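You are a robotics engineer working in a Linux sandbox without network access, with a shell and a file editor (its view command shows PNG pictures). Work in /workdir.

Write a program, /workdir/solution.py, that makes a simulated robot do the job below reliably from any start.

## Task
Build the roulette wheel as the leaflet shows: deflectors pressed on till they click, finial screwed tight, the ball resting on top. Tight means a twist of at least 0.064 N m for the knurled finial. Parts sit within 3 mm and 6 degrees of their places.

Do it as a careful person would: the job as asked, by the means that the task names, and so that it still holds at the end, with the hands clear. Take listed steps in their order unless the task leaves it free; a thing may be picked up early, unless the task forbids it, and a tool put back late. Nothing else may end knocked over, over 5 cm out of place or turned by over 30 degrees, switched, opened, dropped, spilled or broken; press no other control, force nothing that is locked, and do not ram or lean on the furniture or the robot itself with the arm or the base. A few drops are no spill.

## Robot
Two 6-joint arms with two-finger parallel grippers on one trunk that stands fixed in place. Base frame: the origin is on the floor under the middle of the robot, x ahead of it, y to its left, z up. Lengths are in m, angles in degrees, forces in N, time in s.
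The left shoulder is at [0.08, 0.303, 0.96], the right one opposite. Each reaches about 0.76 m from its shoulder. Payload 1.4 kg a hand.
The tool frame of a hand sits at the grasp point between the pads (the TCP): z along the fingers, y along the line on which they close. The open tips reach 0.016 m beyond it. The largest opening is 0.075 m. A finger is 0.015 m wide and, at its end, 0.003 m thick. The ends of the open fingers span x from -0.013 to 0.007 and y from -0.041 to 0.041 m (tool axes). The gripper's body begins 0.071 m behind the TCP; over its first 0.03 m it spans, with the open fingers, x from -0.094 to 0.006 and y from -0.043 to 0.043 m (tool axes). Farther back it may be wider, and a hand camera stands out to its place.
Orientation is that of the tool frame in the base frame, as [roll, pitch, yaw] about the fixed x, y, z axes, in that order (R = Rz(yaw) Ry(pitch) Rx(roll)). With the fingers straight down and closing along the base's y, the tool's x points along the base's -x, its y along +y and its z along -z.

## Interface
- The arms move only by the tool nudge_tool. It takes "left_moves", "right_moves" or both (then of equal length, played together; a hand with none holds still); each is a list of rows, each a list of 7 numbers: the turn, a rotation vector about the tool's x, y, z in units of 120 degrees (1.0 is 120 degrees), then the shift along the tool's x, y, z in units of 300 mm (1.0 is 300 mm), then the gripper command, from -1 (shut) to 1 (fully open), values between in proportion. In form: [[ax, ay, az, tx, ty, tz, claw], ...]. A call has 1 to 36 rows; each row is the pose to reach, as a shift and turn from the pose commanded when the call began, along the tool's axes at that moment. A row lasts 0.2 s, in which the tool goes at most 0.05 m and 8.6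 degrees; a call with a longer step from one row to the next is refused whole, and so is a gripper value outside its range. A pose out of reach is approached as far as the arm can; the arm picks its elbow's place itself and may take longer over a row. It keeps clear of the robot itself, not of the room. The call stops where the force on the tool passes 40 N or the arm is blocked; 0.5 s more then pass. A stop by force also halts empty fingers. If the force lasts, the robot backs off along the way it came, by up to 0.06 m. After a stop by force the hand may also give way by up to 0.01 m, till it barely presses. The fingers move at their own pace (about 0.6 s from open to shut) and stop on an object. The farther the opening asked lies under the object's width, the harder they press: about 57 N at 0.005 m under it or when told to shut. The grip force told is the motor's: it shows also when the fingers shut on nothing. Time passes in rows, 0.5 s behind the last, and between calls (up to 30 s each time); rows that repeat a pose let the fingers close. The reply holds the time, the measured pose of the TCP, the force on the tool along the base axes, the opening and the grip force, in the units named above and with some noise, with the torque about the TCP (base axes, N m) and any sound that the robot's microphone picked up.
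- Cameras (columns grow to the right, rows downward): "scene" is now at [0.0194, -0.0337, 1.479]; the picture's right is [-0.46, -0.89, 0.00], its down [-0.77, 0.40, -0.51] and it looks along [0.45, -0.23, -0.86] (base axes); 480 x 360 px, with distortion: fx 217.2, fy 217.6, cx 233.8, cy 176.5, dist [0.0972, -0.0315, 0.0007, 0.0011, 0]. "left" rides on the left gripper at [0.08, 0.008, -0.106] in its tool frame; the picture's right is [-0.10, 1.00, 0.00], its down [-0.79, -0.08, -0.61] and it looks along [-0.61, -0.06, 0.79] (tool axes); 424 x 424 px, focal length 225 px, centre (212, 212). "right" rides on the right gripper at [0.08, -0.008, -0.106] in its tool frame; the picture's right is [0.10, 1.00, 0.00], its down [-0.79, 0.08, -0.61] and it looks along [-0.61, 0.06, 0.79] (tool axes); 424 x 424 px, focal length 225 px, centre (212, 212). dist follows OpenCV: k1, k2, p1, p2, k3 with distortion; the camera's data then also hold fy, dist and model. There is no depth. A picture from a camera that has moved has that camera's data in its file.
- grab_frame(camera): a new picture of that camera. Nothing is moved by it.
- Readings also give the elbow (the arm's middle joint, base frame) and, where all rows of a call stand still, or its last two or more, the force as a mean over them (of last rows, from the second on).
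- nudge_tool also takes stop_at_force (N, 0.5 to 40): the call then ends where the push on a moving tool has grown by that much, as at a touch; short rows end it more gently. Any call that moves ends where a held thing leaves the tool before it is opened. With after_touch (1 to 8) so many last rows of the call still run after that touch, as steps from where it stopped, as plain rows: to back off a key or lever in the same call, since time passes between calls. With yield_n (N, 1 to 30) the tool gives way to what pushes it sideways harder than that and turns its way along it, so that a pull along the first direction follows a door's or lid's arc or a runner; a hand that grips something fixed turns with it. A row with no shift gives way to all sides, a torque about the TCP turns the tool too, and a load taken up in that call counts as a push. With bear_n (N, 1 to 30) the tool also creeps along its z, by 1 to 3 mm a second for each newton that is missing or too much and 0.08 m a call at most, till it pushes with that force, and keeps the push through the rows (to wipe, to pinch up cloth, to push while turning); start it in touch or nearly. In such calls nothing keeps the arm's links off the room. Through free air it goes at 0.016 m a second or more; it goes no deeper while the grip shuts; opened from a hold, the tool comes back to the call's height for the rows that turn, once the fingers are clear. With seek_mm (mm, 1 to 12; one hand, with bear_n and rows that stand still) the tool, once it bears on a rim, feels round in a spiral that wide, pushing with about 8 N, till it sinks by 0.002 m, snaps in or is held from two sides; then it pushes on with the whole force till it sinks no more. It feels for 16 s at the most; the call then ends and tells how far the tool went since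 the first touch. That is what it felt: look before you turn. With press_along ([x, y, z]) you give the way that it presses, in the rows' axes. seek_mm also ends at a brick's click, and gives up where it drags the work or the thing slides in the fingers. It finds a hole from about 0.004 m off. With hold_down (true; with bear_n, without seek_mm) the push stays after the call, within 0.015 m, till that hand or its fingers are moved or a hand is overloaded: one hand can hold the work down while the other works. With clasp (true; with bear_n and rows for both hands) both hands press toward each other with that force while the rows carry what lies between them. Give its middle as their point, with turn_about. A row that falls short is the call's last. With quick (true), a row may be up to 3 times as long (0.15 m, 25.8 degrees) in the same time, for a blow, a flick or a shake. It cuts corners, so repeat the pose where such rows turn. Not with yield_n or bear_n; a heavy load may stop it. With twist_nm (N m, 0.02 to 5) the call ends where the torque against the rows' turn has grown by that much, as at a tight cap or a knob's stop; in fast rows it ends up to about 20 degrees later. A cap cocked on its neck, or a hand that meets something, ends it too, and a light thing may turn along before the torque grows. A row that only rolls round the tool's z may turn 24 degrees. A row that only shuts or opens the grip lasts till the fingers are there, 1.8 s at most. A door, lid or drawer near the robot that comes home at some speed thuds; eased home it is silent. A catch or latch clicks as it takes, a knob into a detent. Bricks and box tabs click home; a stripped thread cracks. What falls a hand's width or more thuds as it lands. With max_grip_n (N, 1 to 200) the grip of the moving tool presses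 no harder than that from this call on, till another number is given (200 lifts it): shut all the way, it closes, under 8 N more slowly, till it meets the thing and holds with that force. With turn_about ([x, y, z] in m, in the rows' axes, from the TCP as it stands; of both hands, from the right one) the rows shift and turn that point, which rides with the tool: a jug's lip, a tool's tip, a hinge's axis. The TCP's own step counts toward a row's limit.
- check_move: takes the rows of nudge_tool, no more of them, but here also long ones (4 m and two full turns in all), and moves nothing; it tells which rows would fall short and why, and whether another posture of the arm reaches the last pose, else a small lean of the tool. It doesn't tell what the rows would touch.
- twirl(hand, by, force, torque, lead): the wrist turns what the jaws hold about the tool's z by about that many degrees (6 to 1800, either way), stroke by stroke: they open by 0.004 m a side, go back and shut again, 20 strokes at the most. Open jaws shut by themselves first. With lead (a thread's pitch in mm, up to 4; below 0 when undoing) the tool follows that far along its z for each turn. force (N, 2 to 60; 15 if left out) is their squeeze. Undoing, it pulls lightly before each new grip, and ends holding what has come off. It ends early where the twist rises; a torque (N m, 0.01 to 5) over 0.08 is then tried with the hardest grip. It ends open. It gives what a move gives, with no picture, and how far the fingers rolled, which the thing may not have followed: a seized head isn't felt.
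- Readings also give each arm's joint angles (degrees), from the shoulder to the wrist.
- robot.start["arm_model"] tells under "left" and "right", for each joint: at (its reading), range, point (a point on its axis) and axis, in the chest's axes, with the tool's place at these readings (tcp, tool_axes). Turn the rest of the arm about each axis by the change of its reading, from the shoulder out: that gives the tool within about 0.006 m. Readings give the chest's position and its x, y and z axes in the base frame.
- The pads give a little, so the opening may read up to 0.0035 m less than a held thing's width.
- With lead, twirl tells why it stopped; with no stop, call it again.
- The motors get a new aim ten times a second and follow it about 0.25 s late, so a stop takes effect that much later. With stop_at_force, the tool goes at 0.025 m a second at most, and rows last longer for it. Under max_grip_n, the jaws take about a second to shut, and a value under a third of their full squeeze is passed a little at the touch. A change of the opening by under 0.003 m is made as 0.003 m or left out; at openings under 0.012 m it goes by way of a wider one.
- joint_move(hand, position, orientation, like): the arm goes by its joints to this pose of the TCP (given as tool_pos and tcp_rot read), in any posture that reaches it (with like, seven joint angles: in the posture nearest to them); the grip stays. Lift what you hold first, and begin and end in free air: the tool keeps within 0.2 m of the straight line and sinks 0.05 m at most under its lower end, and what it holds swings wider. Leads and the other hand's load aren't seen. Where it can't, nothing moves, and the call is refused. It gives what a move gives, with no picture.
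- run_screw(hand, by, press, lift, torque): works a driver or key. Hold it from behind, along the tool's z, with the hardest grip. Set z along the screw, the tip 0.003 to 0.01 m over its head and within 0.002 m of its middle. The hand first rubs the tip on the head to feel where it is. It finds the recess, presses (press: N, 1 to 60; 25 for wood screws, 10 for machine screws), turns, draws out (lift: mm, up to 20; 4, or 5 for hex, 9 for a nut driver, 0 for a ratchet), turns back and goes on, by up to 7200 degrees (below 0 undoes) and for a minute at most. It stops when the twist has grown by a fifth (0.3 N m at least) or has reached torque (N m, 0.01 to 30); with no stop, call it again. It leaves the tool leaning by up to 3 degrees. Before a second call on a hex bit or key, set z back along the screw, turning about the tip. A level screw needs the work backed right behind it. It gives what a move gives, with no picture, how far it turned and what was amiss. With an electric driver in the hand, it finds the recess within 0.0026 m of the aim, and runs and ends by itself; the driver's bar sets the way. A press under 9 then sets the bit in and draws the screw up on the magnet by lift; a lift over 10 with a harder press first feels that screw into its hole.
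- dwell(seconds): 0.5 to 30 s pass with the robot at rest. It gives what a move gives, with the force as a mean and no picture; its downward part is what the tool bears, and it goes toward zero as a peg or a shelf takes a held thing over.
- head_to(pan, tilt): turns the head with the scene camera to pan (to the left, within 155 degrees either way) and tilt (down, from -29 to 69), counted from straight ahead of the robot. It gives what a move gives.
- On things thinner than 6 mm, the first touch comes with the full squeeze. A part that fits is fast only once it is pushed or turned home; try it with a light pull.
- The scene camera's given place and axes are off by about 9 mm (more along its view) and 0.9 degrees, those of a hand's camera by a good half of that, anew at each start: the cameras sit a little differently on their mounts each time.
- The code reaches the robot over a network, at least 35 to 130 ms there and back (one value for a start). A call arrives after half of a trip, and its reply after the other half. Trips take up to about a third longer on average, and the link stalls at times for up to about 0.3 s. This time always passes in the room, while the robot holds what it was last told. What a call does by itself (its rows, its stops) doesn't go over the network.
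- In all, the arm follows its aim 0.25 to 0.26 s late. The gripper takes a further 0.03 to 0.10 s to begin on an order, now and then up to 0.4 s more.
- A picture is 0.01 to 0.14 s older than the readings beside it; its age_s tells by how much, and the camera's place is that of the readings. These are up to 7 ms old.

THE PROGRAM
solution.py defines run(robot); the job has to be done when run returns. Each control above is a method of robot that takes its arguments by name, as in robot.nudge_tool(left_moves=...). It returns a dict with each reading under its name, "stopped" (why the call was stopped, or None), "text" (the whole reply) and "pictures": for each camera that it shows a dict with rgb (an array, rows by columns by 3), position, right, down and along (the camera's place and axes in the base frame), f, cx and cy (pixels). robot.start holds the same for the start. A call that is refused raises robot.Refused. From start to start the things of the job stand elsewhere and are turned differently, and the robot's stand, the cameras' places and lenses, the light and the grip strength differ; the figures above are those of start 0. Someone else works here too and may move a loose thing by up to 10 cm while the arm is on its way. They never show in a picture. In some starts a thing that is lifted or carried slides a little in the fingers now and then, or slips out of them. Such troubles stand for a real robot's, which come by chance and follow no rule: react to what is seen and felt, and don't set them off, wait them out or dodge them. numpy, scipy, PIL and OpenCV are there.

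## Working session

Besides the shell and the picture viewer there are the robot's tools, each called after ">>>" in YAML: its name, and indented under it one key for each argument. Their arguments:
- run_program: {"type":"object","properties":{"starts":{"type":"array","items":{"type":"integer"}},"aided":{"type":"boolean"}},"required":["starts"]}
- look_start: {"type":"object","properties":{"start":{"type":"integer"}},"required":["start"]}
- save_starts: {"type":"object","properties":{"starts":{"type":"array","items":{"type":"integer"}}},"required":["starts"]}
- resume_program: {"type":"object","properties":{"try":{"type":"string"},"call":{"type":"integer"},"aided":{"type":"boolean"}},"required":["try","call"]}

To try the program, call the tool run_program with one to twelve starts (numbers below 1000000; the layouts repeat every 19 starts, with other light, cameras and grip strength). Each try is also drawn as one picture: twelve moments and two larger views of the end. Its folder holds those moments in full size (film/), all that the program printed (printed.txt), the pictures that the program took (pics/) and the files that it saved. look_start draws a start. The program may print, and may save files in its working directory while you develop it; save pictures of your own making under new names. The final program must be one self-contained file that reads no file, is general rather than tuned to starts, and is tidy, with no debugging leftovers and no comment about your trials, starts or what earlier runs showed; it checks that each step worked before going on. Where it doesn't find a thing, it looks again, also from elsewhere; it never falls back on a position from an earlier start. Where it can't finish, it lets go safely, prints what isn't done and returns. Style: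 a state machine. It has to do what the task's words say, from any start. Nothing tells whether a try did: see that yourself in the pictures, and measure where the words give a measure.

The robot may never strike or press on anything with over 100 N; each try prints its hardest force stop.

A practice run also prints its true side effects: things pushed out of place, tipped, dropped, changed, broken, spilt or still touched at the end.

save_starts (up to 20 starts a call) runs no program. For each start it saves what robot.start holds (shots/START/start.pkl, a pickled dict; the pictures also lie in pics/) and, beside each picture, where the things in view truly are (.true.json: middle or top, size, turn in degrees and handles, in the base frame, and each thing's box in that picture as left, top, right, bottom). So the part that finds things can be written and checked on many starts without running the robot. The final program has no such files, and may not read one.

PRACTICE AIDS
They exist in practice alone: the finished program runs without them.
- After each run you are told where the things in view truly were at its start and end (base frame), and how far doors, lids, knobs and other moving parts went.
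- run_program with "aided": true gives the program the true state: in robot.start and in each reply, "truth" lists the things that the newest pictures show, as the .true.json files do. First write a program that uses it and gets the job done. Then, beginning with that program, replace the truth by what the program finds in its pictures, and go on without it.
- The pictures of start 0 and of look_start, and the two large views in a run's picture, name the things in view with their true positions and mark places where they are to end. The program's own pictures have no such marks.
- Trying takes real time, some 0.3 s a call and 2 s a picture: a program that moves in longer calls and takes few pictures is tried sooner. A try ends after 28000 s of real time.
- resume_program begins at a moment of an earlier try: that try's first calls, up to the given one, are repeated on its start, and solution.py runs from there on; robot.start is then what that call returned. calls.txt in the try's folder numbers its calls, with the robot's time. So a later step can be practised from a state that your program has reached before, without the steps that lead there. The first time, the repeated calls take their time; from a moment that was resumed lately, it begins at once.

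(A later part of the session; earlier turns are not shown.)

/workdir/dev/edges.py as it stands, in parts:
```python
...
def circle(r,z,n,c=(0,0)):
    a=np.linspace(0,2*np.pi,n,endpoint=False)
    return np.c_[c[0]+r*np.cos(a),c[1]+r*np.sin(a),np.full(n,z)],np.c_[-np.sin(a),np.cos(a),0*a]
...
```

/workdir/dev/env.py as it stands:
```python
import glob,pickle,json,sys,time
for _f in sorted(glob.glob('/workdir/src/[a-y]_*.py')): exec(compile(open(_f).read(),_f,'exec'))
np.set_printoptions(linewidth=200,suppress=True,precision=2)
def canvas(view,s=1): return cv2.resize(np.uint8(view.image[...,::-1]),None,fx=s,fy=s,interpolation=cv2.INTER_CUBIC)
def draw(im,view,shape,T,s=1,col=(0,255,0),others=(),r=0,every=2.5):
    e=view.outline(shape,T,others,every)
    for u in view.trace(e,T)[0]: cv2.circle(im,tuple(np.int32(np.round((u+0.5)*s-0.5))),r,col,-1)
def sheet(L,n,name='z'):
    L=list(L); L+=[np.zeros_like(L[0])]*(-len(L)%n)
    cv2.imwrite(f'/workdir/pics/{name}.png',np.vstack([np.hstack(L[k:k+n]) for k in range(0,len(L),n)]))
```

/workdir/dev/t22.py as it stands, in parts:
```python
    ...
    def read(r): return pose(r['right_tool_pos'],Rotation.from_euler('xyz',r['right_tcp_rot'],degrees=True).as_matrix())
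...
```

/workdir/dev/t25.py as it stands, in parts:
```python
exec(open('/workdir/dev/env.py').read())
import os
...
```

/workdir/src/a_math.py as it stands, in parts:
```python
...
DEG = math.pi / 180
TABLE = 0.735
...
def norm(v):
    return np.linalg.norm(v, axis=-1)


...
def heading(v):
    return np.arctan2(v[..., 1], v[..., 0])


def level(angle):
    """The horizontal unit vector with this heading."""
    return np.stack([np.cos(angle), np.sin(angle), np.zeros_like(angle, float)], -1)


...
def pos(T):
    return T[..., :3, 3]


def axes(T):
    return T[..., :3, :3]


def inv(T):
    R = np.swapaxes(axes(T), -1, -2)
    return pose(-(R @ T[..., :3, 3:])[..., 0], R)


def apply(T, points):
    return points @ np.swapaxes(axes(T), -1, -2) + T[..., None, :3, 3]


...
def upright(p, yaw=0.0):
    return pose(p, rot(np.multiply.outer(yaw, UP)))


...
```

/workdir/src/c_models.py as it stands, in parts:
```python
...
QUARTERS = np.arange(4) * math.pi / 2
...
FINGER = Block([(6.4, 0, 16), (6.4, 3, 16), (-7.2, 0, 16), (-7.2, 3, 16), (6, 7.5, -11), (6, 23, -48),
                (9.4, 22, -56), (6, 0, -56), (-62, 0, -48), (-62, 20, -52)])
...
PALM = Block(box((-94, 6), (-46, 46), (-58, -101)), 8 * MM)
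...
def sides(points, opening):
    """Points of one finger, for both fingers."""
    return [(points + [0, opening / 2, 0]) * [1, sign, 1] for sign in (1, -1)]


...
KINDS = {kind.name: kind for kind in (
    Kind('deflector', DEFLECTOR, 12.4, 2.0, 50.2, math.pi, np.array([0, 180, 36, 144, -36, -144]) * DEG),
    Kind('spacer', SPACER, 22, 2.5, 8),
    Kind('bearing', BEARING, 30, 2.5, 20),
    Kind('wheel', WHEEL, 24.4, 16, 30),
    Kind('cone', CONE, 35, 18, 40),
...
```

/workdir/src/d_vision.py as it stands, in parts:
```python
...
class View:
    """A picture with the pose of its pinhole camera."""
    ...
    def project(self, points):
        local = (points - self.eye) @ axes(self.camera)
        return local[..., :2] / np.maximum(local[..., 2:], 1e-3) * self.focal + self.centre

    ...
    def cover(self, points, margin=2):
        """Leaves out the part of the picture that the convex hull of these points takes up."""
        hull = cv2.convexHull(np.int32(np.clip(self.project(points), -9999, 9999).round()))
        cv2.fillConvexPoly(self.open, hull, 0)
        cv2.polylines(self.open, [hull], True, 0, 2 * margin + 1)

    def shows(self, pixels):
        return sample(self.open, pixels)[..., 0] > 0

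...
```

>>> run_program:
  starts: [29,30,31,32,33,34,35,36,37]
  aided: true

```text
start 29: the program ran to its end; ended at 85 s after 43 calls; force stops 0; side effects: none; picture: runs/030_start29/film.png
truly, at the start (base frame, m): roulette bowl middle [0.513, -0.334, 0.797], turned -88.0 degrees; white spacer middle [0.351, -0.579, 0.741], turned -137.0 degrees; ball bearing middle [0.435, -0.591, 0.74], turned -79.0 degrees; numbered wheel middle [0.567, -0.615, 0.752], turned -84.0 degrees; wooden cone middle [0.367, -0.099, 0.749], turned 11.0 degrees; brass turret middle [0.449, 0.03, 0.753], turned 158.0 degrees; cross handle middle [0.616, -0.077, 0.74], turned 10.0 degrees; red collar middle [0.512, -0.059, 0.738], turned 36.0 degrees; roulette ball middle [0.369, -0.528, 0.753], turned -92.0 degrees; knurled finial middle [0.585, -0.003, 0.747], turned 161.0 degrees; diamond deflector middle [0.624, 0.062, 0.74], turned 12.0 degrees; diamond deflector middle [0.467, 0.142, 0.74], turned -23.0 degrees; diamond deflector middle [0.448, 0.049, 0.74], turned -21.0 degrees; ball stand middle [0.369, -0.528, 0.741], turned -92.0 degrees
truly, at the end (base frame, m): roulette bowl middle [0.513, -0.334, 0.797], turned -88.0 degrees; white spacer middle [0.351, -0.579, 0.741], turned -137.0 degrees; ball bearing middle [0.435, -0.591, 0.74], turned -79.0 degrees; numbered wheel middle [0.567, -0.615, 0.752], turned -84.0 degrees; wooden cone middle [0.367, -0.099, 0.749], turned 11.0 degrees; brass turret middle [0.449, 0.03, 0.753], turned 158.0 degrees; cross handle middle [0.616, -0.077, 0.74], turned 10.0 degrees; red collar middle [0.512, -0.059, 0.738], turned 36.0 degrees; roulette ball middle [0.369, -0.528, 0.753], turned -92.0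 degrees; knurled finial middle [0.585, -0.003, 0.747], turned 161.0 degrees; diamond deflector middle [0.624, 0.062, 0.74], turned 12.0 degrees; diamond deflector middle [0.467, 0.142, 0.74], turned -23.0 degrees; ball stand middle [0.369, -0.528, 0.741], turned -92.0 degrees
see bowl 1.37 215 0.25 [-2.43  3.69  0.88  0.22  0.55 -1.69]
see bowl 1.37 214 0.17 [ 0.64 -0.58 -0.07 -0.08 -0.16 -0.07]
see bowl 1.28 216 0.90 [ 1.18  0.11  0.1   0.19 -0.05  0.04]
see bowl 1.30 212 0.29 [ 0.54 -0.12  0.12 -0.01  0.03  0.05]
see bowl 1.22 244 2.34 [-7.45 -8.48  7.33 -2.48  1.19 -0.03]
see bowl 1.13 247 2.07 [-0.15  0.52  0.05  0.   -0.11 -0.35]
see bowl 1.12 248 2.71 [ 1.04 -0.88  2.95 -0.04 -0.11 -0.11]
see bowl 1.10 252 1.06 [ 0.56  0.26 -1.08  0.08 -0.01 -0.07]

start 30: the program ran to its end; ended at 48 s after 30 calls; force stops 0; side effects: none; picture: runs/030_start30/film.png
truly, at the start (base frame, m): roulette bowl middle [0.375, -0.33, 0.797], turned -90.0 degrees; white spacer middle [0.281, -0.501, 0.741], turned -170.0 degrees; ball bearing middle [0.271, -0.556, 0.74], turned -18.0 degrees; numbered wheel middle [0.468, -0.676, 0.752], turned -174.0 degrees; wooden cone middle [0.386, -0.095, 0.756], turned -162.0 degrees; brass turret middle [0.542, -0.062, 0.752], turned 176.0 degrees; cross handle middle [0.509, -0.111, 0.741], turned -78.0 degrees; red collar middle [0.421, 0.001, 0.738], turned -93.0 degrees; roulette ball middle [0.334, -0.535, 0.753], turned -101.0 degrees; knurled finial middle [0.346, 0.056, 0.747], turned -32.0 degrees; diamond deflector middle [0.511, -0.014, 0.74], turned -155.0 degrees; diamond deflector middle [0.47, 0.117, 0.74], turned -30.0 degrees; diamond deflector middle [0.443, 0.039, 0.74], turned 10.0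 degrees; ball stand middle [0.334, -0.535, 0.741], turned -101.0 degrees; brown chip carrier middle [0.506, 0.72, 0.87], turned -60.0 degrees
truly, at the end (base frame, m): roulette bowl middle [0.375, -0.33, 0.797], turned -90.0 degrees; white spacer middle [0.281, -0.501, 0.741], turned -170.0 degrees; ball bearing middle [0.271, -0.556, 0.74], turned -18.0 degrees; numbered wheel middle [0.468, -0.676, 0.752], turned -174.0 degrees; wooden cone middle [0.386, -0.095, 0.756], turned -162.0 degrees; brass turret middle [0.542, -0.062, 0.752], turned 176.0 degrees; cross handle middle [0.509, -0.111, 0.741], turned -78.0 degrees; red collar middle [0.421, 0.001, 0.738], turned -93.0 degrees; roulette ball middle [0.334, -0.535, 0.753], turned -101.0 degrees; knurled finial middle [0.346, 0.056, 0.747], turned -32.0 degrees; diamond deflector middle [0.511, -0.014, 0.74], turned -155.0 degrees; diamond deflector middle [0.47, 0.117, 0.74], turned -30.0 degrees; diamond deflector middle [0.443, 0.039, 0.74], turned 10.0 degrees; ball stand middle [0.334, -0.535, 0.741], turned -101.0 degrees
see bowl 1.24 215 1.00 [ 1.61  1.84  1.42 -0.72 -1.15 -3.08]
see bowl 1.24 215 0.32 [-1.31 -0.37 -0.3   0.06  0.12 -0.03]
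see bowl 1.13 212 2.08 [ 1.23 -0.07  0.52 -0.15 -0.3   0.31]
see bowl 1.18 214 2.15 [ 0.58 -0.75  0.83 -0.25  0.03  0.2 ]

start 31: the program ran to its end; ended at 51 s after 32 calls; force stops 0; side effects: none; picture: runs/030_start31/film.png
truly, at the start (base frame, m): roulette bowl middle [0.409, -0.33, 0.797], turned -88.0 degrees; white spacer middle [0.332, -0.606, 0.741], turned 21.0 degrees; ball bearing middle [0.252, -0.585, 0.74], turned -14.0 degrees; numbered wheel middle [0.483, -0.623, 0.752], turned -97.0 degrees; wooden cone middle [0.49, -0.049, 0.755], turned 139.0 degrees; brass turret middle [0.467, 0.107, 0.747], turned 163.0 degrees; cross handle middle [0.47, -0.115, 0.741], turned -90.0 degrees; red collar middle [0.374, 0.051, 0.738], turned 105.0 degrees; roulette ball middle [0.323, -0.543, 0.753], turned -85.0 degrees; knurled finial middle [0.286, -0.038, 0.747], turned 12.0 degrees; diamond deflector middle [0.392, -0.148, 0.74], turned -81.0 degrees; diamond deflector middle [0.474, 0.048, 0.74], turned 132.0 degrees; diamond deflector middle [0.417, 0.112, 0.74], turned -119.0 degrees; diamond deflector middle [0.37, -0.063, 0.74], turned 98.0 degrees; ball stand middle [0.323, -0.543, 0.741], turned -85.0 degrees
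truly, at the end (base frame, m): roulette bowl middle [0.409, -0.33, 0.797], turned -88.0 degrees; white spacer middle [0.332, -0.606, 0.741], turned 21.0 degrees; ball bearing middle [0.252, -0.585, 0.74], turned -14.0 degrees; numbered wheel middle [0.483, -0.623, 0.752], turned -97.0 degrees; wooden cone middle [0.49, -0.049, 0.755], turned 139.0 degrees; brass turret middle [0.467, 0.107, 0.747], turned 163.0 degrees; cross handle middle [0.47, -0.115, 0.741], turned -90.0 degrees; red collar middle [0.374, 0.051, 0.738], turned 105.0 degrees; roulette ball middle [0.323, -0.543, 0.753], turned -85.0 degrees; knurled finial middle [0.286, -0.038, 0.747], turned 12.0 degrees; diamond deflector middle [0.392, -0.148, 0.74], turned -81.0 degrees; diamond deflector middle [0.474, 0.048, 0.74], turned 132.0 degrees; diamond deflector middle [0.417, 0.112, 0.74], turned -119.0 degrees; diamond deflector middle [0.37, -0.063, 0.74], turned 98.0 degrees; ball stand middle [0.323, -0.543, 0.741], turned -85.0 degrees
see bowl 1.32 209 5.16 [-19.74   9.28   3.12  -0.35  -1.61   6.76]
see bowl 1.32 196 0.22 [-0.14  0.72  0.3   0.1   0.04  0.05]
see bowl 1.19 220 0.55 [ 0.27 -0.85  0.61 -0.08  0.01  0.02]
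see bowl 1.23 196 2.17 [ 0.06 -0.81  2.1   0.02 -0.07 -0.11]

start 32: the program ran to its end; ended at 83 s after 41 calls; force stops 0; side effects: none; picture: runs/030_start32/film.png
truly, at the start (base frame, m): roulette bowl middle [0.554, -0.002, 0.797], turned -45.0 degrees; white spacer middle [0.663, -0.283, 0.741], turned 37.0 degrees; ball bearing middle [0.678, -0.218, 0.74], turned 46.0 degrees; numbered wheel middle [0.772, -0.138, 0.752], turned -45.0 degrees; wooden cone middle [0.339, 0.088, 0.749], turned -36.0 degrees; brass turret middle [0.283, 0.238, 0.747], turned -116.0 degrees; cross handle middle [0.452, 0.195, 0.74], turned 24.0 degrees; red collar middle [0.418, 0.337, 0.738], turned 91.0 degrees; knurled finial middle [0.516, 0.244, 0.747], turned -133.0 degrees; diamond deflector middle [0.351, 0.257, 0.74], turned 126.0 degrees; diamond deflector middle [0.393, 0.275, 0.74], turned 142.0 degrees; diamond deflector middle [0.308, 0.29, 0.74], turned 68.0 degrees
truly, at the end (base frame, m): roulette bowl middle [0.554, -0.002, 0.797], turned -45.0 degrees; white spacer middle [0.663, -0.283, 0.741], turned 37.0 degrees; ball bearing middle [0.678, -0.218, 0.74], turned 46.0 degrees; numbered wheel middle [0.772, -0.138, 0.752], turned -45.0 degrees; wooden cone middle [0.339, 0.088, 0.749], turned -36.0 degrees; brass turret middle [0.283, 0.238, 0.747], turned -116.0 degrees; cross handle middle [0.452, 0.195, 0.74], turned 24.0 degrees; red collar middle [0.418, 0.337, 0.738], turned 91.0 degrees; knurled finial middle [0.516, 0.244, 0.747], turned -133.0 degrees; diamond deflector middle [0.478, 0.359, 0.74], turned 92.0 degrees; diamond deflector middle [0.351, 0.257, 0.74], turned 126.0 degrees; diamond deflector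 middle [0.393, 0.275, 0.74], turned 142.0 degrees; diamond deflector middle [0.308, 0.29, 0.74], turned 68.0 degrees
see bowl 1.31 220 1.52 [ 18.72 -12.18   2.53   0.06  -1.04  -5.44]
see bowl 1.29 230 2.84 [-3.35 -2.35 -1.4  -0.69  1.21 -0.26]
see bowl 1.31 184 2.09 [-0.58  2.    0.64  0.3  -0.23  0.12]
see bowl 1.23 206 1.23 [-0.77  0.83  0.8   0.13  0.03  0.14]
see bowl 1.27 228 2.33 [  1.09 -10.17   2.07  -2.16   0.86   1.31]
see bowl 1.23 224 0.91 [-0.9  -0.8  -0.16 -0.14  0.29  0.01]
see bowl 1.29 225 1.42 [ 0.11 -1.08  0.14 -0.15 -0.12  0.19]
see bowl 1.28 216 0.64 [ 0.42 -0.98  1.32 -0.14 -0.07 -0.02]

start 33: the program ran to its end; ended at 50 s after 32 calls; force stops 0; side effects: none; picture: runs/030_start33/film.png
truly, at the start (base frame, m): roulette bowl middle [0.429, -0.33, 0.797], turned -89.0 degrees; white spacer middle [0.321, -0.518, 0.741], turned -84.0 degrees; ball bearing middle [0.32, -0.571, 0.74], turned 11.0 degrees; numbered wheel middle [0.447, -0.64, 0.752], turned -86.0 degrees; wooden cone middle [0.323, -0.11, 0.749], turned -94.0 degrees; brass turret middle [0.424, -0.037, 0.747], turned 173.0 degrees; cross handle middle [0.481, -0.123, 0.74], turned -85.0 degrees; red collar middle [0.619, -0.002, 0.738], turned -117.0 degrees; roulette ball middle [0.389, -0.507, 0.753], turned -84.0 degrees; knurled finial middle [0.59, -0.119, 0.747], turned 151.0 degrees; diamond deflector middle [0.534, 0.012, 0.74], turned -28.0 degrees; diamond deflector middle [0.408, -0.116, 0.74], turned -78.0 degrees; diamond deflector middle [0.391, 0.066, 0.74], turned -87.0 degrees; diamond deflector middle [0.432, 0.038, 0.74], turned -79.0 degrees; ball stand middle [0.389, -0.507, 0.741], turned -84.0 degrees
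truly, at the end (base frame, m): roulette bowl middle [0.429, -0.33, 0.797], turned -89.0 degrees; white spacer middle [0.321, -0.518, 0.741], turned -84.0 degrees; ball bearing middle [0.32, -0.571, 0.74], turned 11.0 degrees; numbered wheel middle [0.447, -0.64, 0.752], turned -86.0 degrees; wooden cone middle [0.323, -0.11, 0.749], turned -94.0 degrees; brass turret middle [0.424, -0.037, 0.747], turned 173.0 degrees; cross handle middle [0.481, -0.123, 0.74], turned -85.0 degrees; red collar middle [0.619, -0.002, 0.738], turned -117.0 degrees; roulette ball middle [0.389, -0.507, 0.753], turned -84.0 degrees; knurled finial middle [0.59, -0.119, 0.747], turned 151.0 degrees; diamond deflector middle [0.534, 0.012, 0.74], turned -28.0 degrees; diamond deflector middle [0.408, -0.116, 0.74], turned -78.0 degrees; diamond deflector middle [0.391, 0.066, 0.74], turned -87.0 degrees; diamond deflector middle [0.432, 0.038, 0.74], turned -79.0 degrees; ball stand middle [0.389, -0.507, 0.741], turned -84.0 degrees
see bowl 1.31 232 5.31 [29.28 14.74  8.88  0.68 -4.19  0.61]
see bowl 1.32 220 1.76 [-0.58  0.2  -1.57  0.11 -0.09 -0.13]
see bowl 1.29 219 0.91 [ 1.21 -0.56 -0.12 -0.1  -0.3  -0.04]
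see bowl 1.27 230 1.72 [-1.18  0.61  1.24  0.1   0.05  0.01]

start 34: the program ran to its end; ended at 49 s after 30 calls; force stops 0; side effects: none; picture: runs/030_start34/film.png
truly, at the start (base frame, m): roulette bowl middle [0.375, -0.38, 0.797], turned -90.0 degrees; white spacer middle [0.338, -0.559, 0.741], turned -76.0 degrees; ball bearing middle [0.298, -0.679, 0.74], turned -31.0 degrees; numbered wheel middle [0.444, -0.718, 0.752], turned -168.0 degrees; wooden cone middle [0.325, -0.126, 0.749], turned -59.0 degrees; brass turret middle [0.523, -0.015, 0.747], turned 5.0 degrees; cross handle middle [0.514, -0.18, 0.74], turned -100.0 degrees; red collar middle [0.407, 0.037, 0.738], turned 24.0 degrees; roulette ball middle [0.296, -0.596, 0.753], turned -97.0 degrees; knurled finial middle [0.551, -0.179, 0.748], turned -53.0 degrees; diamond deflector middle [0.575, -0.087, 0.74], turned 179.0 degrees; diamond deflector middle [0.44, -0.081, 0.74], turned 49.0 degrees; diamond deflector middle [0.352, 0.048, 0.74], turned -29.0 degrees; ball stand middle [0.296, -0.596, 0.741], turned -97.0 degrees; brown chip carrier middle [0.506, 0.67, 0.87], turned -60.0 degrees; price card middle [0.672, 0.545, 0.837], turned -60.0 degrees
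truly, at the end (base frame, m): roulette bowl middle [0.375, -0.38, 0.797], turned -90.0 degrees; white spacer middle [0.338, -0.559, 0.741], turned -76.0 degrees; ball bearing middle [0.298, -0.679, 0.74], turned -31.0 degrees; numbered wheel middle [0.444, -0.718, 0.752], turned -168.0 degrees; wooden cone middle [0.325, -0.126, 0.749], turned -59.0 degrees; brass turret middle [0.523, -0.015, 0.747], turned 5.0 degrees; cross handle middle [0.514, -0.18, 0.74], turned -100.0 degrees; red collar middle [0.407, 0.037, 0.738], turned 24.0 degrees; roulette ball middle [0.296, -0.596, 0.753], turned -97.0 degrees; knurled finial middle [0.551, -0.179, 0.748], turned -53.0 degrees; diamond deflector middle [0.575, -0.087, 0.74], turned 179.0 degrees; diamond deflector middle [0.44, -0.081, 0.74], turned 49.0 degrees; diamond deflector middle [0.352, 0.048, 0.74], turned -29.0 degrees; ball stand middle [0.296, -0.596, 0.741], turned -97.0 degrees
see bowl 1.34 227 17.43 [11.53 -5.81  9.44 -0.45 -6.65 -2.1 ]
see bowl 1.31 223 1.94 [-2.69  1.58  0.62  0.45  0.27 -0.17]
see bowl 1.30 208 2.28 [ 2.25 -1.09  1.15 -0.16 -0.49  0.12]
see bowl 1.26 221 11.92 [-1.05 -0.93  4.69 -0.52 -0.04 -0.34]

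start 35: the program ran to its end; ended at 49 s after 32 calls; force stops 0; side effects: none; picture: runs/030_start35/film.png
truly, at the start (base frame, m): roulette bowl middle [0.425, -0.33, 0.797], turned -90.0 degrees; white spacer middle [0.404, -0.558, 0.741], turned -102.0 degrees; ball bearing middle [0.307, -0.555, 0.74], turned 15.0 degrees; numbered wheel middle [0.523, -0.651, 0.752], turned -177.0 degrees; wooden cone middle [0.354, -0.079, 0.749], turned 74.0 degrees; brass turret middle [0.517, -0.058, 0.747], turned -99.0 degrees; cross handle middle [0.5, -0.132, 0.74], turned 1.0 degrees; red collar middle [0.597, 0.054, 0.738], turned 17.0 degrees; roulette ball middle [0.358, -0.542, 0.753], turned -88.0 degrees; knurled finial middle [0.402, 0.087, 0.747], turned 21.0 degrees; diamond deflector middle [0.606, -0.123, 0.74], turned -157.0 degrees; diamond deflector middle [0.484, -0.001, 0.74], turned -90.0 degrees; diamond deflector middle [0.576, -0.077, 0.74], turned -151.0 degrees; diamond deflector middle [0.483, 0.035, 0.74], turned 179.0 degrees; ball stand middle [0.358, -0.542, 0.741], turned -88.0 degrees
truly, at the end (base frame, m): roulette bowl middle [0.425, -0.33, 0.797], turned -90.0 degrees; white spacer middle [0.404, -0.558, 0.741], turned -102.0 degrees; ball bearing middle [0.307, -0.555, 0.74], turned 15.0 degrees; numbered wheel middle [0.523, -0.651, 0.752], turned -177.0 degrees; wooden cone middle [0.354, -0.079, 0.749], turned 74.0 degrees; brass turret middle [0.517, -0.058, 0.747], turned -99.0 degrees; cross handle middle [0.5, -0.132, 0.74], turned 1.0 degrees; red collar middle [0.597, 0.054, 0.738], turned 17.0 degrees; roulette ball middle [0.358, -0.542, 0.753], turned -88.0 degrees; knurled finial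 middle [0.402, 0.087, 0.747], turned 21.0 degrees; diamond deflector middle [0.606, -0.123, 0.74], turned -157.0 degrees; diamond deflector middle [0.484, -0.001, 0.74], turned -90.0 degrees; diamond deflector middle [0.576, -0.077, 0.74], turned -151.0 degrees; diamond deflector middle [0.483, 0.035, 0.74], turned 179.0 degrees; ball stand middle [0.358, -0.542, 0.741], turned -88.0 degrees
see bowl 1.33 210 7.42 [-0.29  3.77  4.71  2.31 -3.25 -2.47]
see bowl 1.36 203 0.99 [-2.06 -0.57  0.68  0.32  0.41 -0.16]
see bowl 1.23 217 1.35 [ 0.21  0.87  1.    0.14 -0.    0.15]
see bowl 1.28 210 3.36 [-0.42  0.98  2.3   0.25 -0.08  0.2 ]

start 36: the program ran to its end; ended at 82 s after 43 calls; force stops 0; side effects: none; picture: runs/030_start36/film.png
truly, at the start (base frame, m): roulette bowl middle [0.475, -0.33, 0.797], turned -90.0 degrees; ball bearing middle [0.348, -0.518, 0.74], turned -33.0 degrees; numbered wheel middle [0.587, -0.67, 0.752], turned -43.0 degrees; wooden cone middle [0.581, -0.073, 0.758], turned -162.0 degrees; brass turret middle [0.38, -0.074, 0.747], turned -2.0 degrees; cross handle middle [0.554, -0.107, 0.741], turned -104.0 degrees; red collar middle [0.554, 0.028, 0.738], turned 55.0 degrees; roulette ball middle [0.421, -0.549, 0.753], turned -83.0 degrees; knurled finial middle [0.408, 0.003, 0.747], turned -118.0 degrees; diamond deflector middle [0.481, 0.035, 0.74], turned 83.0 degrees; diamond deflector middle [0.656, -0.066, 0.74], turned 4.0 degrees; diamond deflector middle [0.542, 0.112, 0.74], turned -130.0 degrees; diamond deflector middle [0.475, -0.056, 0.74], turned -163.0 degrees; ball stand middle [0.421, -0.549, 0.741], turned -83.0 degrees; price card middle [0.628, 0.675, 0.96], turned -62.0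 degrees
truly, at the end (base frame, m): roulette bowl middle [0.475, -0.33, 0.797], turned -90.0 degrees; white spacer middle [0.647, -0.392, 0.741], turned -70.0 degrees; ball bearing middle [0.348, -0.518, 0.74], turned -33.0 degrees; numbered wheel middle [0.587, -0.67, 0.752], turned -43.0 degrees; wooden cone middle [0.581, -0.073, 0.758], turned -162.0 degrees; brass turret middle [0.38, -0.074, 0.747], turned -2.0 degrees; cross handle middle [0.554, -0.107, 0.741], turned -104.0 degrees; red collar middle [0.554, 0.028, 0.738], turned 55.0 degrees; roulette ball middle [0.421, -0.549, 0.753], turned -83.0 degrees; knurled finial middle [0.408, 0.003, 0.747], turned -118.0 degrees; diamond deflector middle [0.481, 0.035, 0.74], turned 83.0 degrees; diamond deflector middle [0.656, -0.066, 0.74], turned 4.0 degrees; diamond deflector middle [0.542, 0.112, 0.74], turned -130.0 degrees; ball stand middle [0.421, -0.549, 0.741], turned -83.0 degrees
see bowl 1.24 231 2.13 [30.37  0.1   5.22  0.34 -1.86 -0.07]
see bowl 1.30 208 2.26 [ 2.46  0.17 -0.39 -0.14 -0.64  0.13]
see bowl 1.18 208 0.53 [-0.41  0.87 -0.24 -0.04 -0.02  0.09]
see bowl 1.19 231 0.83 [-0.24  0.43  0.41 -0.18  0.11  0.06]
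see bowl 1.23 241 3.33 [13.41  4.99 -2.45  1.16  0.23 -0.09]
see bowl 1.08 241 2.45 [-1.25 -0.94 -2.87  0.38  0.22 -0.29]
see bowl 1.16 248 1.65 [ 0.72  0.87  1.5  -0.09 -0.1   0.26]
see bowl 1.16 248 1.60 [-1.49 -1.05  0.86 -0.07 -0.05  0.  ]

start 37: the program ran to its end; ended at 51 s after 31 calls; force stops 0; side effects: none; picture: runs/030_start37/film.png
truly, at the start (base frame, m): roulette bowl middle [0.375, -0.33, 0.797], turned -90.0 degrees; white spacer middle [0.322, -0.601, 0.741], turned -87.0 degrees; numbered wheel middle [0.473, -0.578, 0.752], turned -93.0 degrees; wooden cone middle [0.346, -0.107, 0.755], turned 157.0 degrees; brass turret middle [0.51, -0.148, 0.747], turned -115.0 degrees; cross handle middle [0.42, -0.125, 0.741], turned -78.0 degrees; roulette ball middle [0.283, -0.505, 0.753], turned -88.0 degrees; knurled finial middle [0.387, 0.08, 0.747], turned -13.0 degrees; diamond deflector middle [0.5, 0.038, 0.74], turned -80.0 degrees; diamond deflector middle [0.526, -0.088, 0.74], turned 82.0 degrees; diamond deflector middle [0.602, 0.035, 0.74], turned 12.0 degrees; diamond deflector middle [0.357, 0.003, 0.74], turned -42.0 degrees; ball stand middle [0.283, -0.505, 0.741], turned -88.0 degrees; price card middle [0.528, 0.675, 0.96], turned -62.0 degrees; brown chip carrier middle [0.506, 0.72, 0.87], turned -60.0 degrees
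truly, at the end (base frame, m): roulette bowl middle [0.375, -0.33, 0.797], turned -90.0 degrees; white spacer middle [0.322, -0.601, 0.741], turned -87.0 degrees; ball bearing middle [0.319, -0.655, 0.74], turned -78.0 degrees; numbered wheel middle [0.473, -0.578, 0.752], turned -93.0 degrees; wooden cone middle [0.346, -0.107, 0.755], turned 157.0 degrees; brass turret middle [0.51, -0.148, 0.747], turned -115.0 degrees; cross handle middle [0.42, -0.125, 0.741], turned -78.0 degrees; roulette ball middle [0.283, -0.505, 0.753], turned -88.0 degrees; knurled finial middle [0.387, 0.08, 0.747], turned -13.0 degrees; diamond deflector middle [0.5, 0.038, 0.74], turned -80.0 degrees; diamond deflector middle [0.526, -0.088, 0.74], turned 82.0 degrees; diamond deflector middle [0.602, 0.035, 0.74], turned 12.0 degrees; diamond deflector middle [0.357, 0.003, 0.74], turned -42.0 degrees; ball stand middle [0.283, -0.505, 0.741], turned -88.0 degrees; price card middle [0.528, 0.675, 0.96], turned -62.0 degrees
see bowl 1.25 228 3.20 [23.38  6.71  6.6   1.32 -2.77 -9.58]
see bowl 1.30 219 2.29 [-2.08  1.94 -1.19  0.35  0.31 -0.31]
see bowl 1.23 207 1.87 [ 0.8   0.3  -0.17 -0.26 -0.29  0.11]
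see bowl 1.16 230 1.04 [-0.89 -0.49  0.52 -0.22  0.17 -0.03]
```

```bash
cd /workdir && cat > dev/sv.py <<'EOF'
exec(open('/workdir/dev/env.py').read())
NAMES={'white spacer':'spacer','ball bearing':'bearing','numbered wheel':'wheel','wooden cone':'cone','brass turret':'turret','cross handle':'cross','red collar':'collar','roulette ball':'ball','knurled finial':'finial','diamond deflector':'deflector'}
def load(n):
    d=glob.glob(f'/workdir/runs/*_start{n}/survey.pkl')[-1]
    out,T0,T1=pickle.load(open(d,'rb'))
    views=[]
    for o in out:
        p=o['pic']; v=View(p['rgb'],o['hand']@o['mount'],p['f'],(p['cx']-.5,p['cy']-.5))
        for c in sides(FINGER.corners,o['opening'])+[PALM.corners]: v.cover(apply(o['hand'],c))
        views.append(v)
    tb=[t for t in T0 if 'bowl' in t['name']][0]
    W=out[-1]['bowl']@inv(upright([*tb['centre'][:2],TABLE],tb['yaw']*DEG))
    things=[]
    for t in T1+sum([o['truth'] for o in out],[])+T0:
        if t['name'] in NAMES and not any(t['name']==u['name'] and (norm(np.subtract(t['centre'],u['centre']))<0.005 or 'defl' not in t['name']) for u in things): things.append(t)
    tr=[(NAMES[t['name']],apply(W,np.array([t['centre']]))[0],t['yaw']*DEG+heading(W[:,0]),t['tilt']) for t in things]
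    return views,out,tr
EOF
cat > dev/t26.py <<'EOF'
exec(open('/workdir/dev/sv.py').read())
L=[]
for n in map(int,sys.argv[1:]):
    views,out,tr=load(n); print(n,len(tr),[o['side'][0] for o in out])
    for v in views:
        im=canvas(v)
        for name,c,yaw,tilt in tr:
            u=v.project(c); cv2.circle(im,tuple(np.int32(u)),1,(0,255,0),-1)
        L.append(im)
sheet(L,3)
EOF
python3 dev/t26.py 30
```

```text
30 12 ['r', 'r', 'r', 'r', 'r', 'r']
```

View /workdir/pics/z.png

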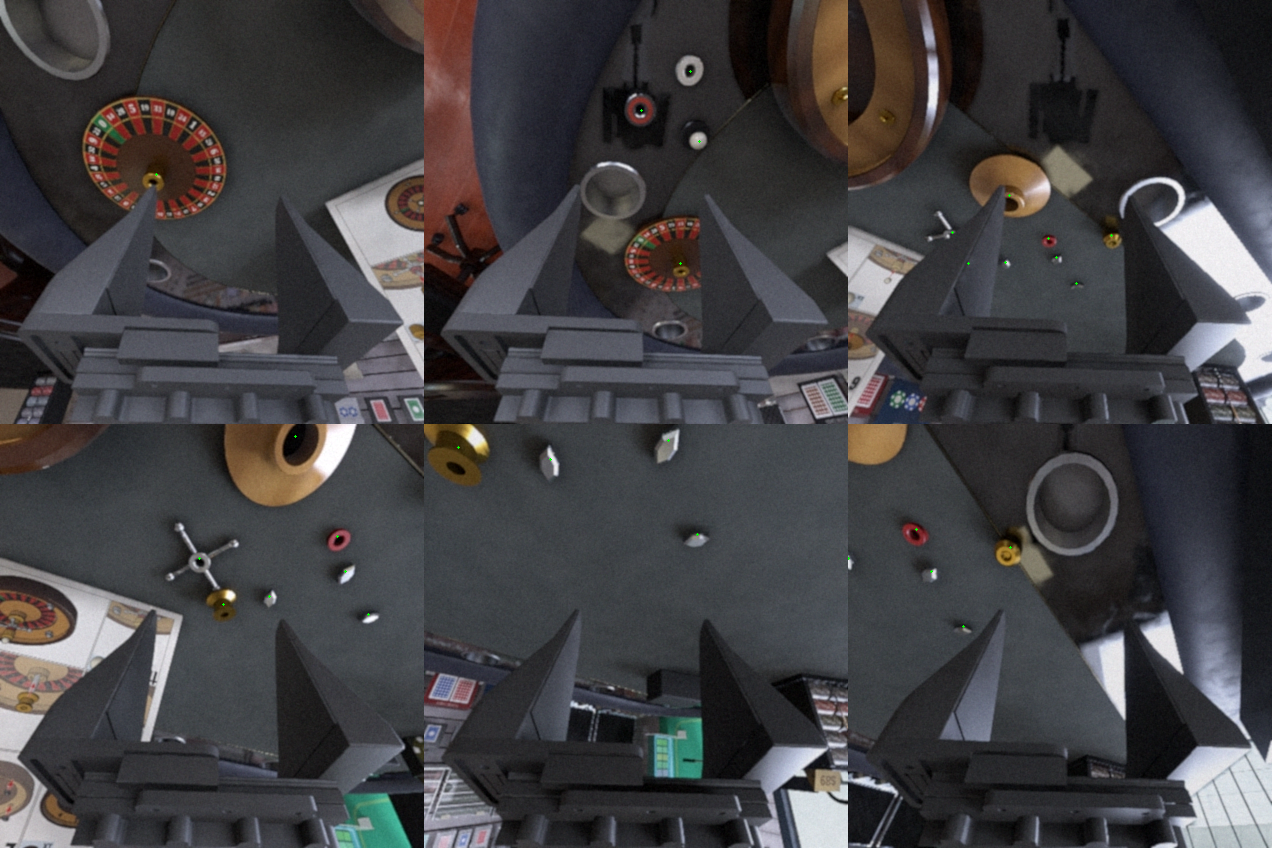

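```bash
cd /workdir && cat > dev/t27.py <<'EOF'
exec(open('/workdir/dev/sv.py').read())
for n in range(19,38):
    views,out,tr=load(n); B=out[-1]['bowl']
    print(n,n%19,len(tr),''.join(o['side'][0] for o in out),' '.join(f"{name[:4]}({int(p[0])},{int(p[1])}{f',t{tilt:.0f}' if tilt>1 else ''})" for name,c,yaw,tilt in sorted(tr,key=lambda t:t[0]) for p in [(c-pos(B))@axes(B)*1e3]))
EOF
python3 dev/t27.py; head -c 1500 layouts.txt
```

```text
19 0 13 rrrrrr ball(186,-83) bear(298,-119) coll(-356,128) cone(-220,-114) cros(-232,6) defl(-344,34) defl(-426,70) defl(-198,148) defl(-314,214) fini(-263,146) spac(252,-84) turr(-332,-23) whee(266,70)
20 1 13 rrrrrr ball(200,-120) bear(315,-81) coll(-441,91) cone(-295,147,t7) cros(-229,127) defl(-205,55) defl(-194,7) defl(-433,-22) defl(-238,-31) fini(-333,-25) spac(264,-54) turr(-404,77) whee(294,72)
21 2 13 rrrllr ball(235,-41) bear(222,-127) coll(-173,-27) cone(-229,-80) cros(-207,83) defl(-309,103) defl(-195,13) defl(-340,-10) defl(-303,45) fini(-431,59) spac(301,-63) turr(-185,147) whee(271,87)
22 3 13 rrrrrr ball(188,-103) bear(331,-91) coll(-182,200) cone(-214,-29,t7) cros(-253,44) defl(-333,60) defl(-422,1) defl(-312,162) defl(-172,-6) fini(-189,-116) spac(176,67) turr(-222,195) whee(340,72)
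23 4 13 rrrrrr ball(186,-58) bear(244,-83) coll(-378,57) cone(-283,86) cros(-305,215) defl(-373,7) defl(-221,-9) defl(-506,-36) defl(-432,20) fini(-188,124) spac(302,-61) turr(-250,-61) whee(349,118)
24 5 13 rrrrrr ball(181,-57) bear(270,-126) coll(-176,70) cone(-304,55) cros(-433,98) defl(-237,203) defl(-292,259) defl(-138,192) defl(-199,195) fini(-330,204) spac(268,-71) turr(-224,-40) whee(339,106)
25 6 13 rrrllr ball(199,-45) bear(260,-106) coll(-277,124) cone(-226,-29) cros(-203,123) defl(-375,112) defl(-105,167) defl(-437,70) defl(-342,19) fini(-278,213) spac(168,-97) turr(-231,-126) whee(243,95)
26 7 13 rrrllr ball(184,-59) bear(251,-133) coll(-229,48) cone(-220,-83) cros(-363,149) defl(-248,103) defl(-285,59) defl(-183,68) defl(-182,9) fini(-278,12) spac(178,-118) turr(-362,6) whee(296,12)
27 8 13 rrrrrr ball(182,-51) bear(172,-103) coll(-292,126) cone(-266,-60) cros(-472,57) defl(-246,122) defl(-337,82) defl(-129,164) defl(-39,169) fini(-211,38) spac(294,-111) turr(-475,80,t28) whee(354,100)
28 9 12 rrrrlr ball(185,-69) bear(227,-153) coll(-289,78) cone(-252,5,t9) cros(-195,66) defl(-278,175) defl(-198,-29) defl(-354,-4) fini(-264,-116) spac(274,-27) turr(-219,166) whee(336,137)
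29 10 13 rrrrlr ball(188,-150) bear(254,-86) coll(-274,8) cone(-239,-137) cros(-253,111) defl(-391,124) defl(-477,-29) defl(-385,-51) defl(-212,16) fini(-328,83) spac(239,-170) turr(-366,-51,t23) whee(282,44)
30 11 12 rrrrrr ball(205,-41) bear(225,-104) coll(-331,46) cone(-235,10,t8) cros(-218,134) defl(-316,136) defl(-447,95) defl(-369,68) fini(-386,-29) spac(170,-94) turr(-267,167,t20) whee(346,92)
31 12 13 rrrrrr ball(209,-93) bear(249,-165) coll(-381,-21) cone(-278,90,t7) cros(-212,68) defl(-182,-10) defl(-375,78) defl(-441,23) defl(-268,-29) fini(-296,-112) spac(273,-86) turr(-434,73) whee(295,63)
32 13 13 rrrllr ball(174,-68) bear(240,-65) coll(-335,143) cone(-215,-88) cros(-211,67) defl(-309,201) defl(-326,39) defl(-309,82) defl(-380,32) fini(-200,147) spac(275,-121) turr(-361,-21) whee(250,57)
33 14 13 rrrrrr ball(176,-43) bear(239,-113) coll(-324,195) cone(-221,-102) cros(-206,55) defl(-340,110) defl(-214,-17) defl(-396,-31) defl(-367,9) fini(-208,164) spac(186,-111) turr(-293,0) whee(310,12)
34 15 13 rrrrrr ball(216,-79) bear(299,-77) coll(-417,32) cone(-254,-49) cros(-200,139) defl(-293,199) defl(-299,65) defl(-428,-22) defl(-188,224) fini(-201,176,t90) spac(178,-36) turr(-365,148) whee(337,68)
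35 16 13 rrrrrr ball(211,-66) bear(224,-118) coll(-383,172) cone(-250,-70) cros(-197,75) defl(-206,181) defl(-328,59) defl(-252,151) defl(-364,58) fini(-416,-22) spac(227,-21) turr(-271,92) whee(320,97)
36 17 13 rrrrlr ball(219,-54) bear(188,-127) coll(-358,79) cone(-257,106,t10) cros(-223,79) defl(-365,6) defl(-264,181) defl(-442,67) defl(-274,0) fini(-333,-66) spac(62,172) turr(-256,-94) whee(340,111)
37 18 12 rrrrrr ball(175,-92) bear(325,-56) cone(-223,-28,t7) cros(-205,45) defl(-368,125) defl(-242,151) defl(-365,227) defl(-333,-17) fini(-410,12) spac(270,-53) turr(-181,135) whee(248,97)
--- 0 [-27.3, 59.6] [0.3164, 0.3472, 0.9707] [0.1586, -0.5402, 1.0134] [0.0, -0.0, 0.9599]
  roulette bowl        [0.434, -0.383, 0.797] [0.278, 0.278, 0.124] yaw -90.0 tilt 0 
  white spacer         [0.35, -0.636, 0.741] [0.022, 0.022, 0.012] yaw 166.0 tilt 0 
  ball bearing         [0.315, -0.682, 0.74] [0.03, 0.03, 0.01] yaw -172.0 tilt 0 
  numbered wheel       [0.505, -0.65, 0.752] [0.17, 0.17, 0.034] yaw -94.0 tilt 0 
  wooden cone          [0.319, -0.162, 0.749] [0.098, 0.098, 0.028] yaw -94.0 tilt 0 
  brass turret         [0.41, -0.05, 0.747] [0.036, 0.036, 0.025] yaw 104.0 tilt 0 
  cross handle         [0.44, -0.15, 0.74] [0.071, 0.071, 0.011] yaw 177.0 tilt 0 
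  red collar           [0.562, -0.026, 0.738] [0.02, 0.02, 0.007] yaw -53.0 tilt 0 
  roulette ball        [0.35, -0.57, 0.753] [0.016, 0.016, 0.016] yaw -119.0 tilt 0 
  knurled finial       [0.581, -0.119, 0.747] [0.026, 0.026, 0.024] yaw -111.0 tilt 0 
  diamond deflector    [0.468, -0.038, 0.74] [0.025, 0.012, 0.01] yaw 63.0 tilt 0 
  diamond deflector    [0.504, 0.044, 0.74] [0.025, 0.012, 0.01] yaw 151.0 tilt 0 
  ball stand           [0.35, -0.57, 0.741] [0.032, 0.032, 0.012] yaw -119.0 tilt 0 
  brown chip carrier   [0.556, 0.67, 0.87] [0.166, 0.11, 0.271] yaw -60.0 tilt 0 {'handles': [[0.556, 0.67, 1.0]]}
--- 1 [-33.4, 50.5] [0.3171, 0.3484, 0.9717] [0.2485, -0.3834, 0.9726] [-0.0001, 0.0, 0.96]
  roulette bowl        [0.393, -0.383, 0.797] [0.278, 0.278, 0.124] yaw -93.0 tilt 0 
  white spacer     
```

```bash
cd /workdir && cat > dev/t28.py <<'EOF'
exec(open('/workdir/dev/sv.py').read())
L=[]
name=sys.argv[1]
for n in map(int,sys.argv[2:]):
    views,out,tr=load(n); c=[t[1] for t in tr if t[0]==name][0]
    R=[]
    for v in views:
        u=v.project(c)
        if v.shows(u[None])[0]:
            h=v.focal*0.09/norm(c-v.eye); M=np.array([[h/150,0,u[0]-h],[0,h/150,u[1]-h]])
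            im=cv2.warpAffine(canvas(v),M,(300,300),flags=cv2.INTER_CUBIC|cv2.WARP_INVERSE_MAP); cv2.putText(im,str(n),(3,15),0,0.5,(0,255,0)); R.append(im)
    L+=R[:2]
sheet(L,4)
EOF
python3 dev/t28.py cone 28 30 37 36 20 22
```

```text
(no output)
```

View /workdir/pics/z.png

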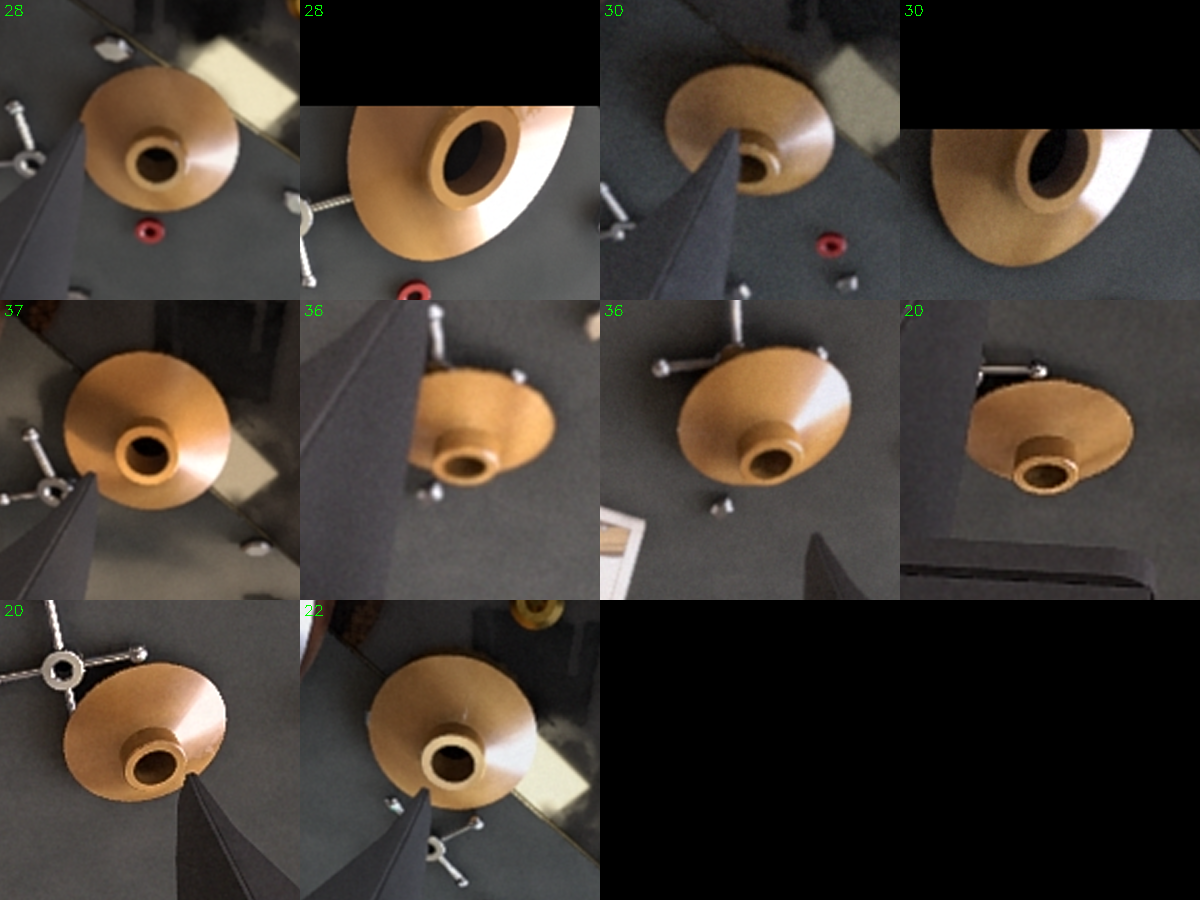

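```bash
cd /workdir && cat > dev/t29.py <<'EOF'
exec(open('/workdir/dev/sv.py').read())
rows={k:[] for k in KINDS}
for n in range(19,38):
    views,out,tr=load(n)
    for name in KINDS:
        C=[t[1] for t in tr if t[0]==name]
        im=np.zeros((80,80,3),np.uint8)
        if C:
            c=C[0]; V=[v for v in views if v.shows(v.project(c+0.012*level(QUARTERS))).all()]
            if V:
                v=min(V,key=lambda v:norm(v.eye-c)); u=v.project(c)
                h=v.focal*(KINDS[name].shape.reach+0.008)/norm(c-v.eye); M=np.array([[h/40,0,u[0]-h],[0,h/40,u[1]-h]])
                im=cv2.warpAffine(canvas(v),M,(80,80),flags=cv2.INTER_CUBIC|cv2.WARP_INVERSE_MAP)
        rows[name].append(im)
sheet(sum(rows.values(),[]),19)
EOF
python3 dev/t29.py
```

```text
(no output)
```

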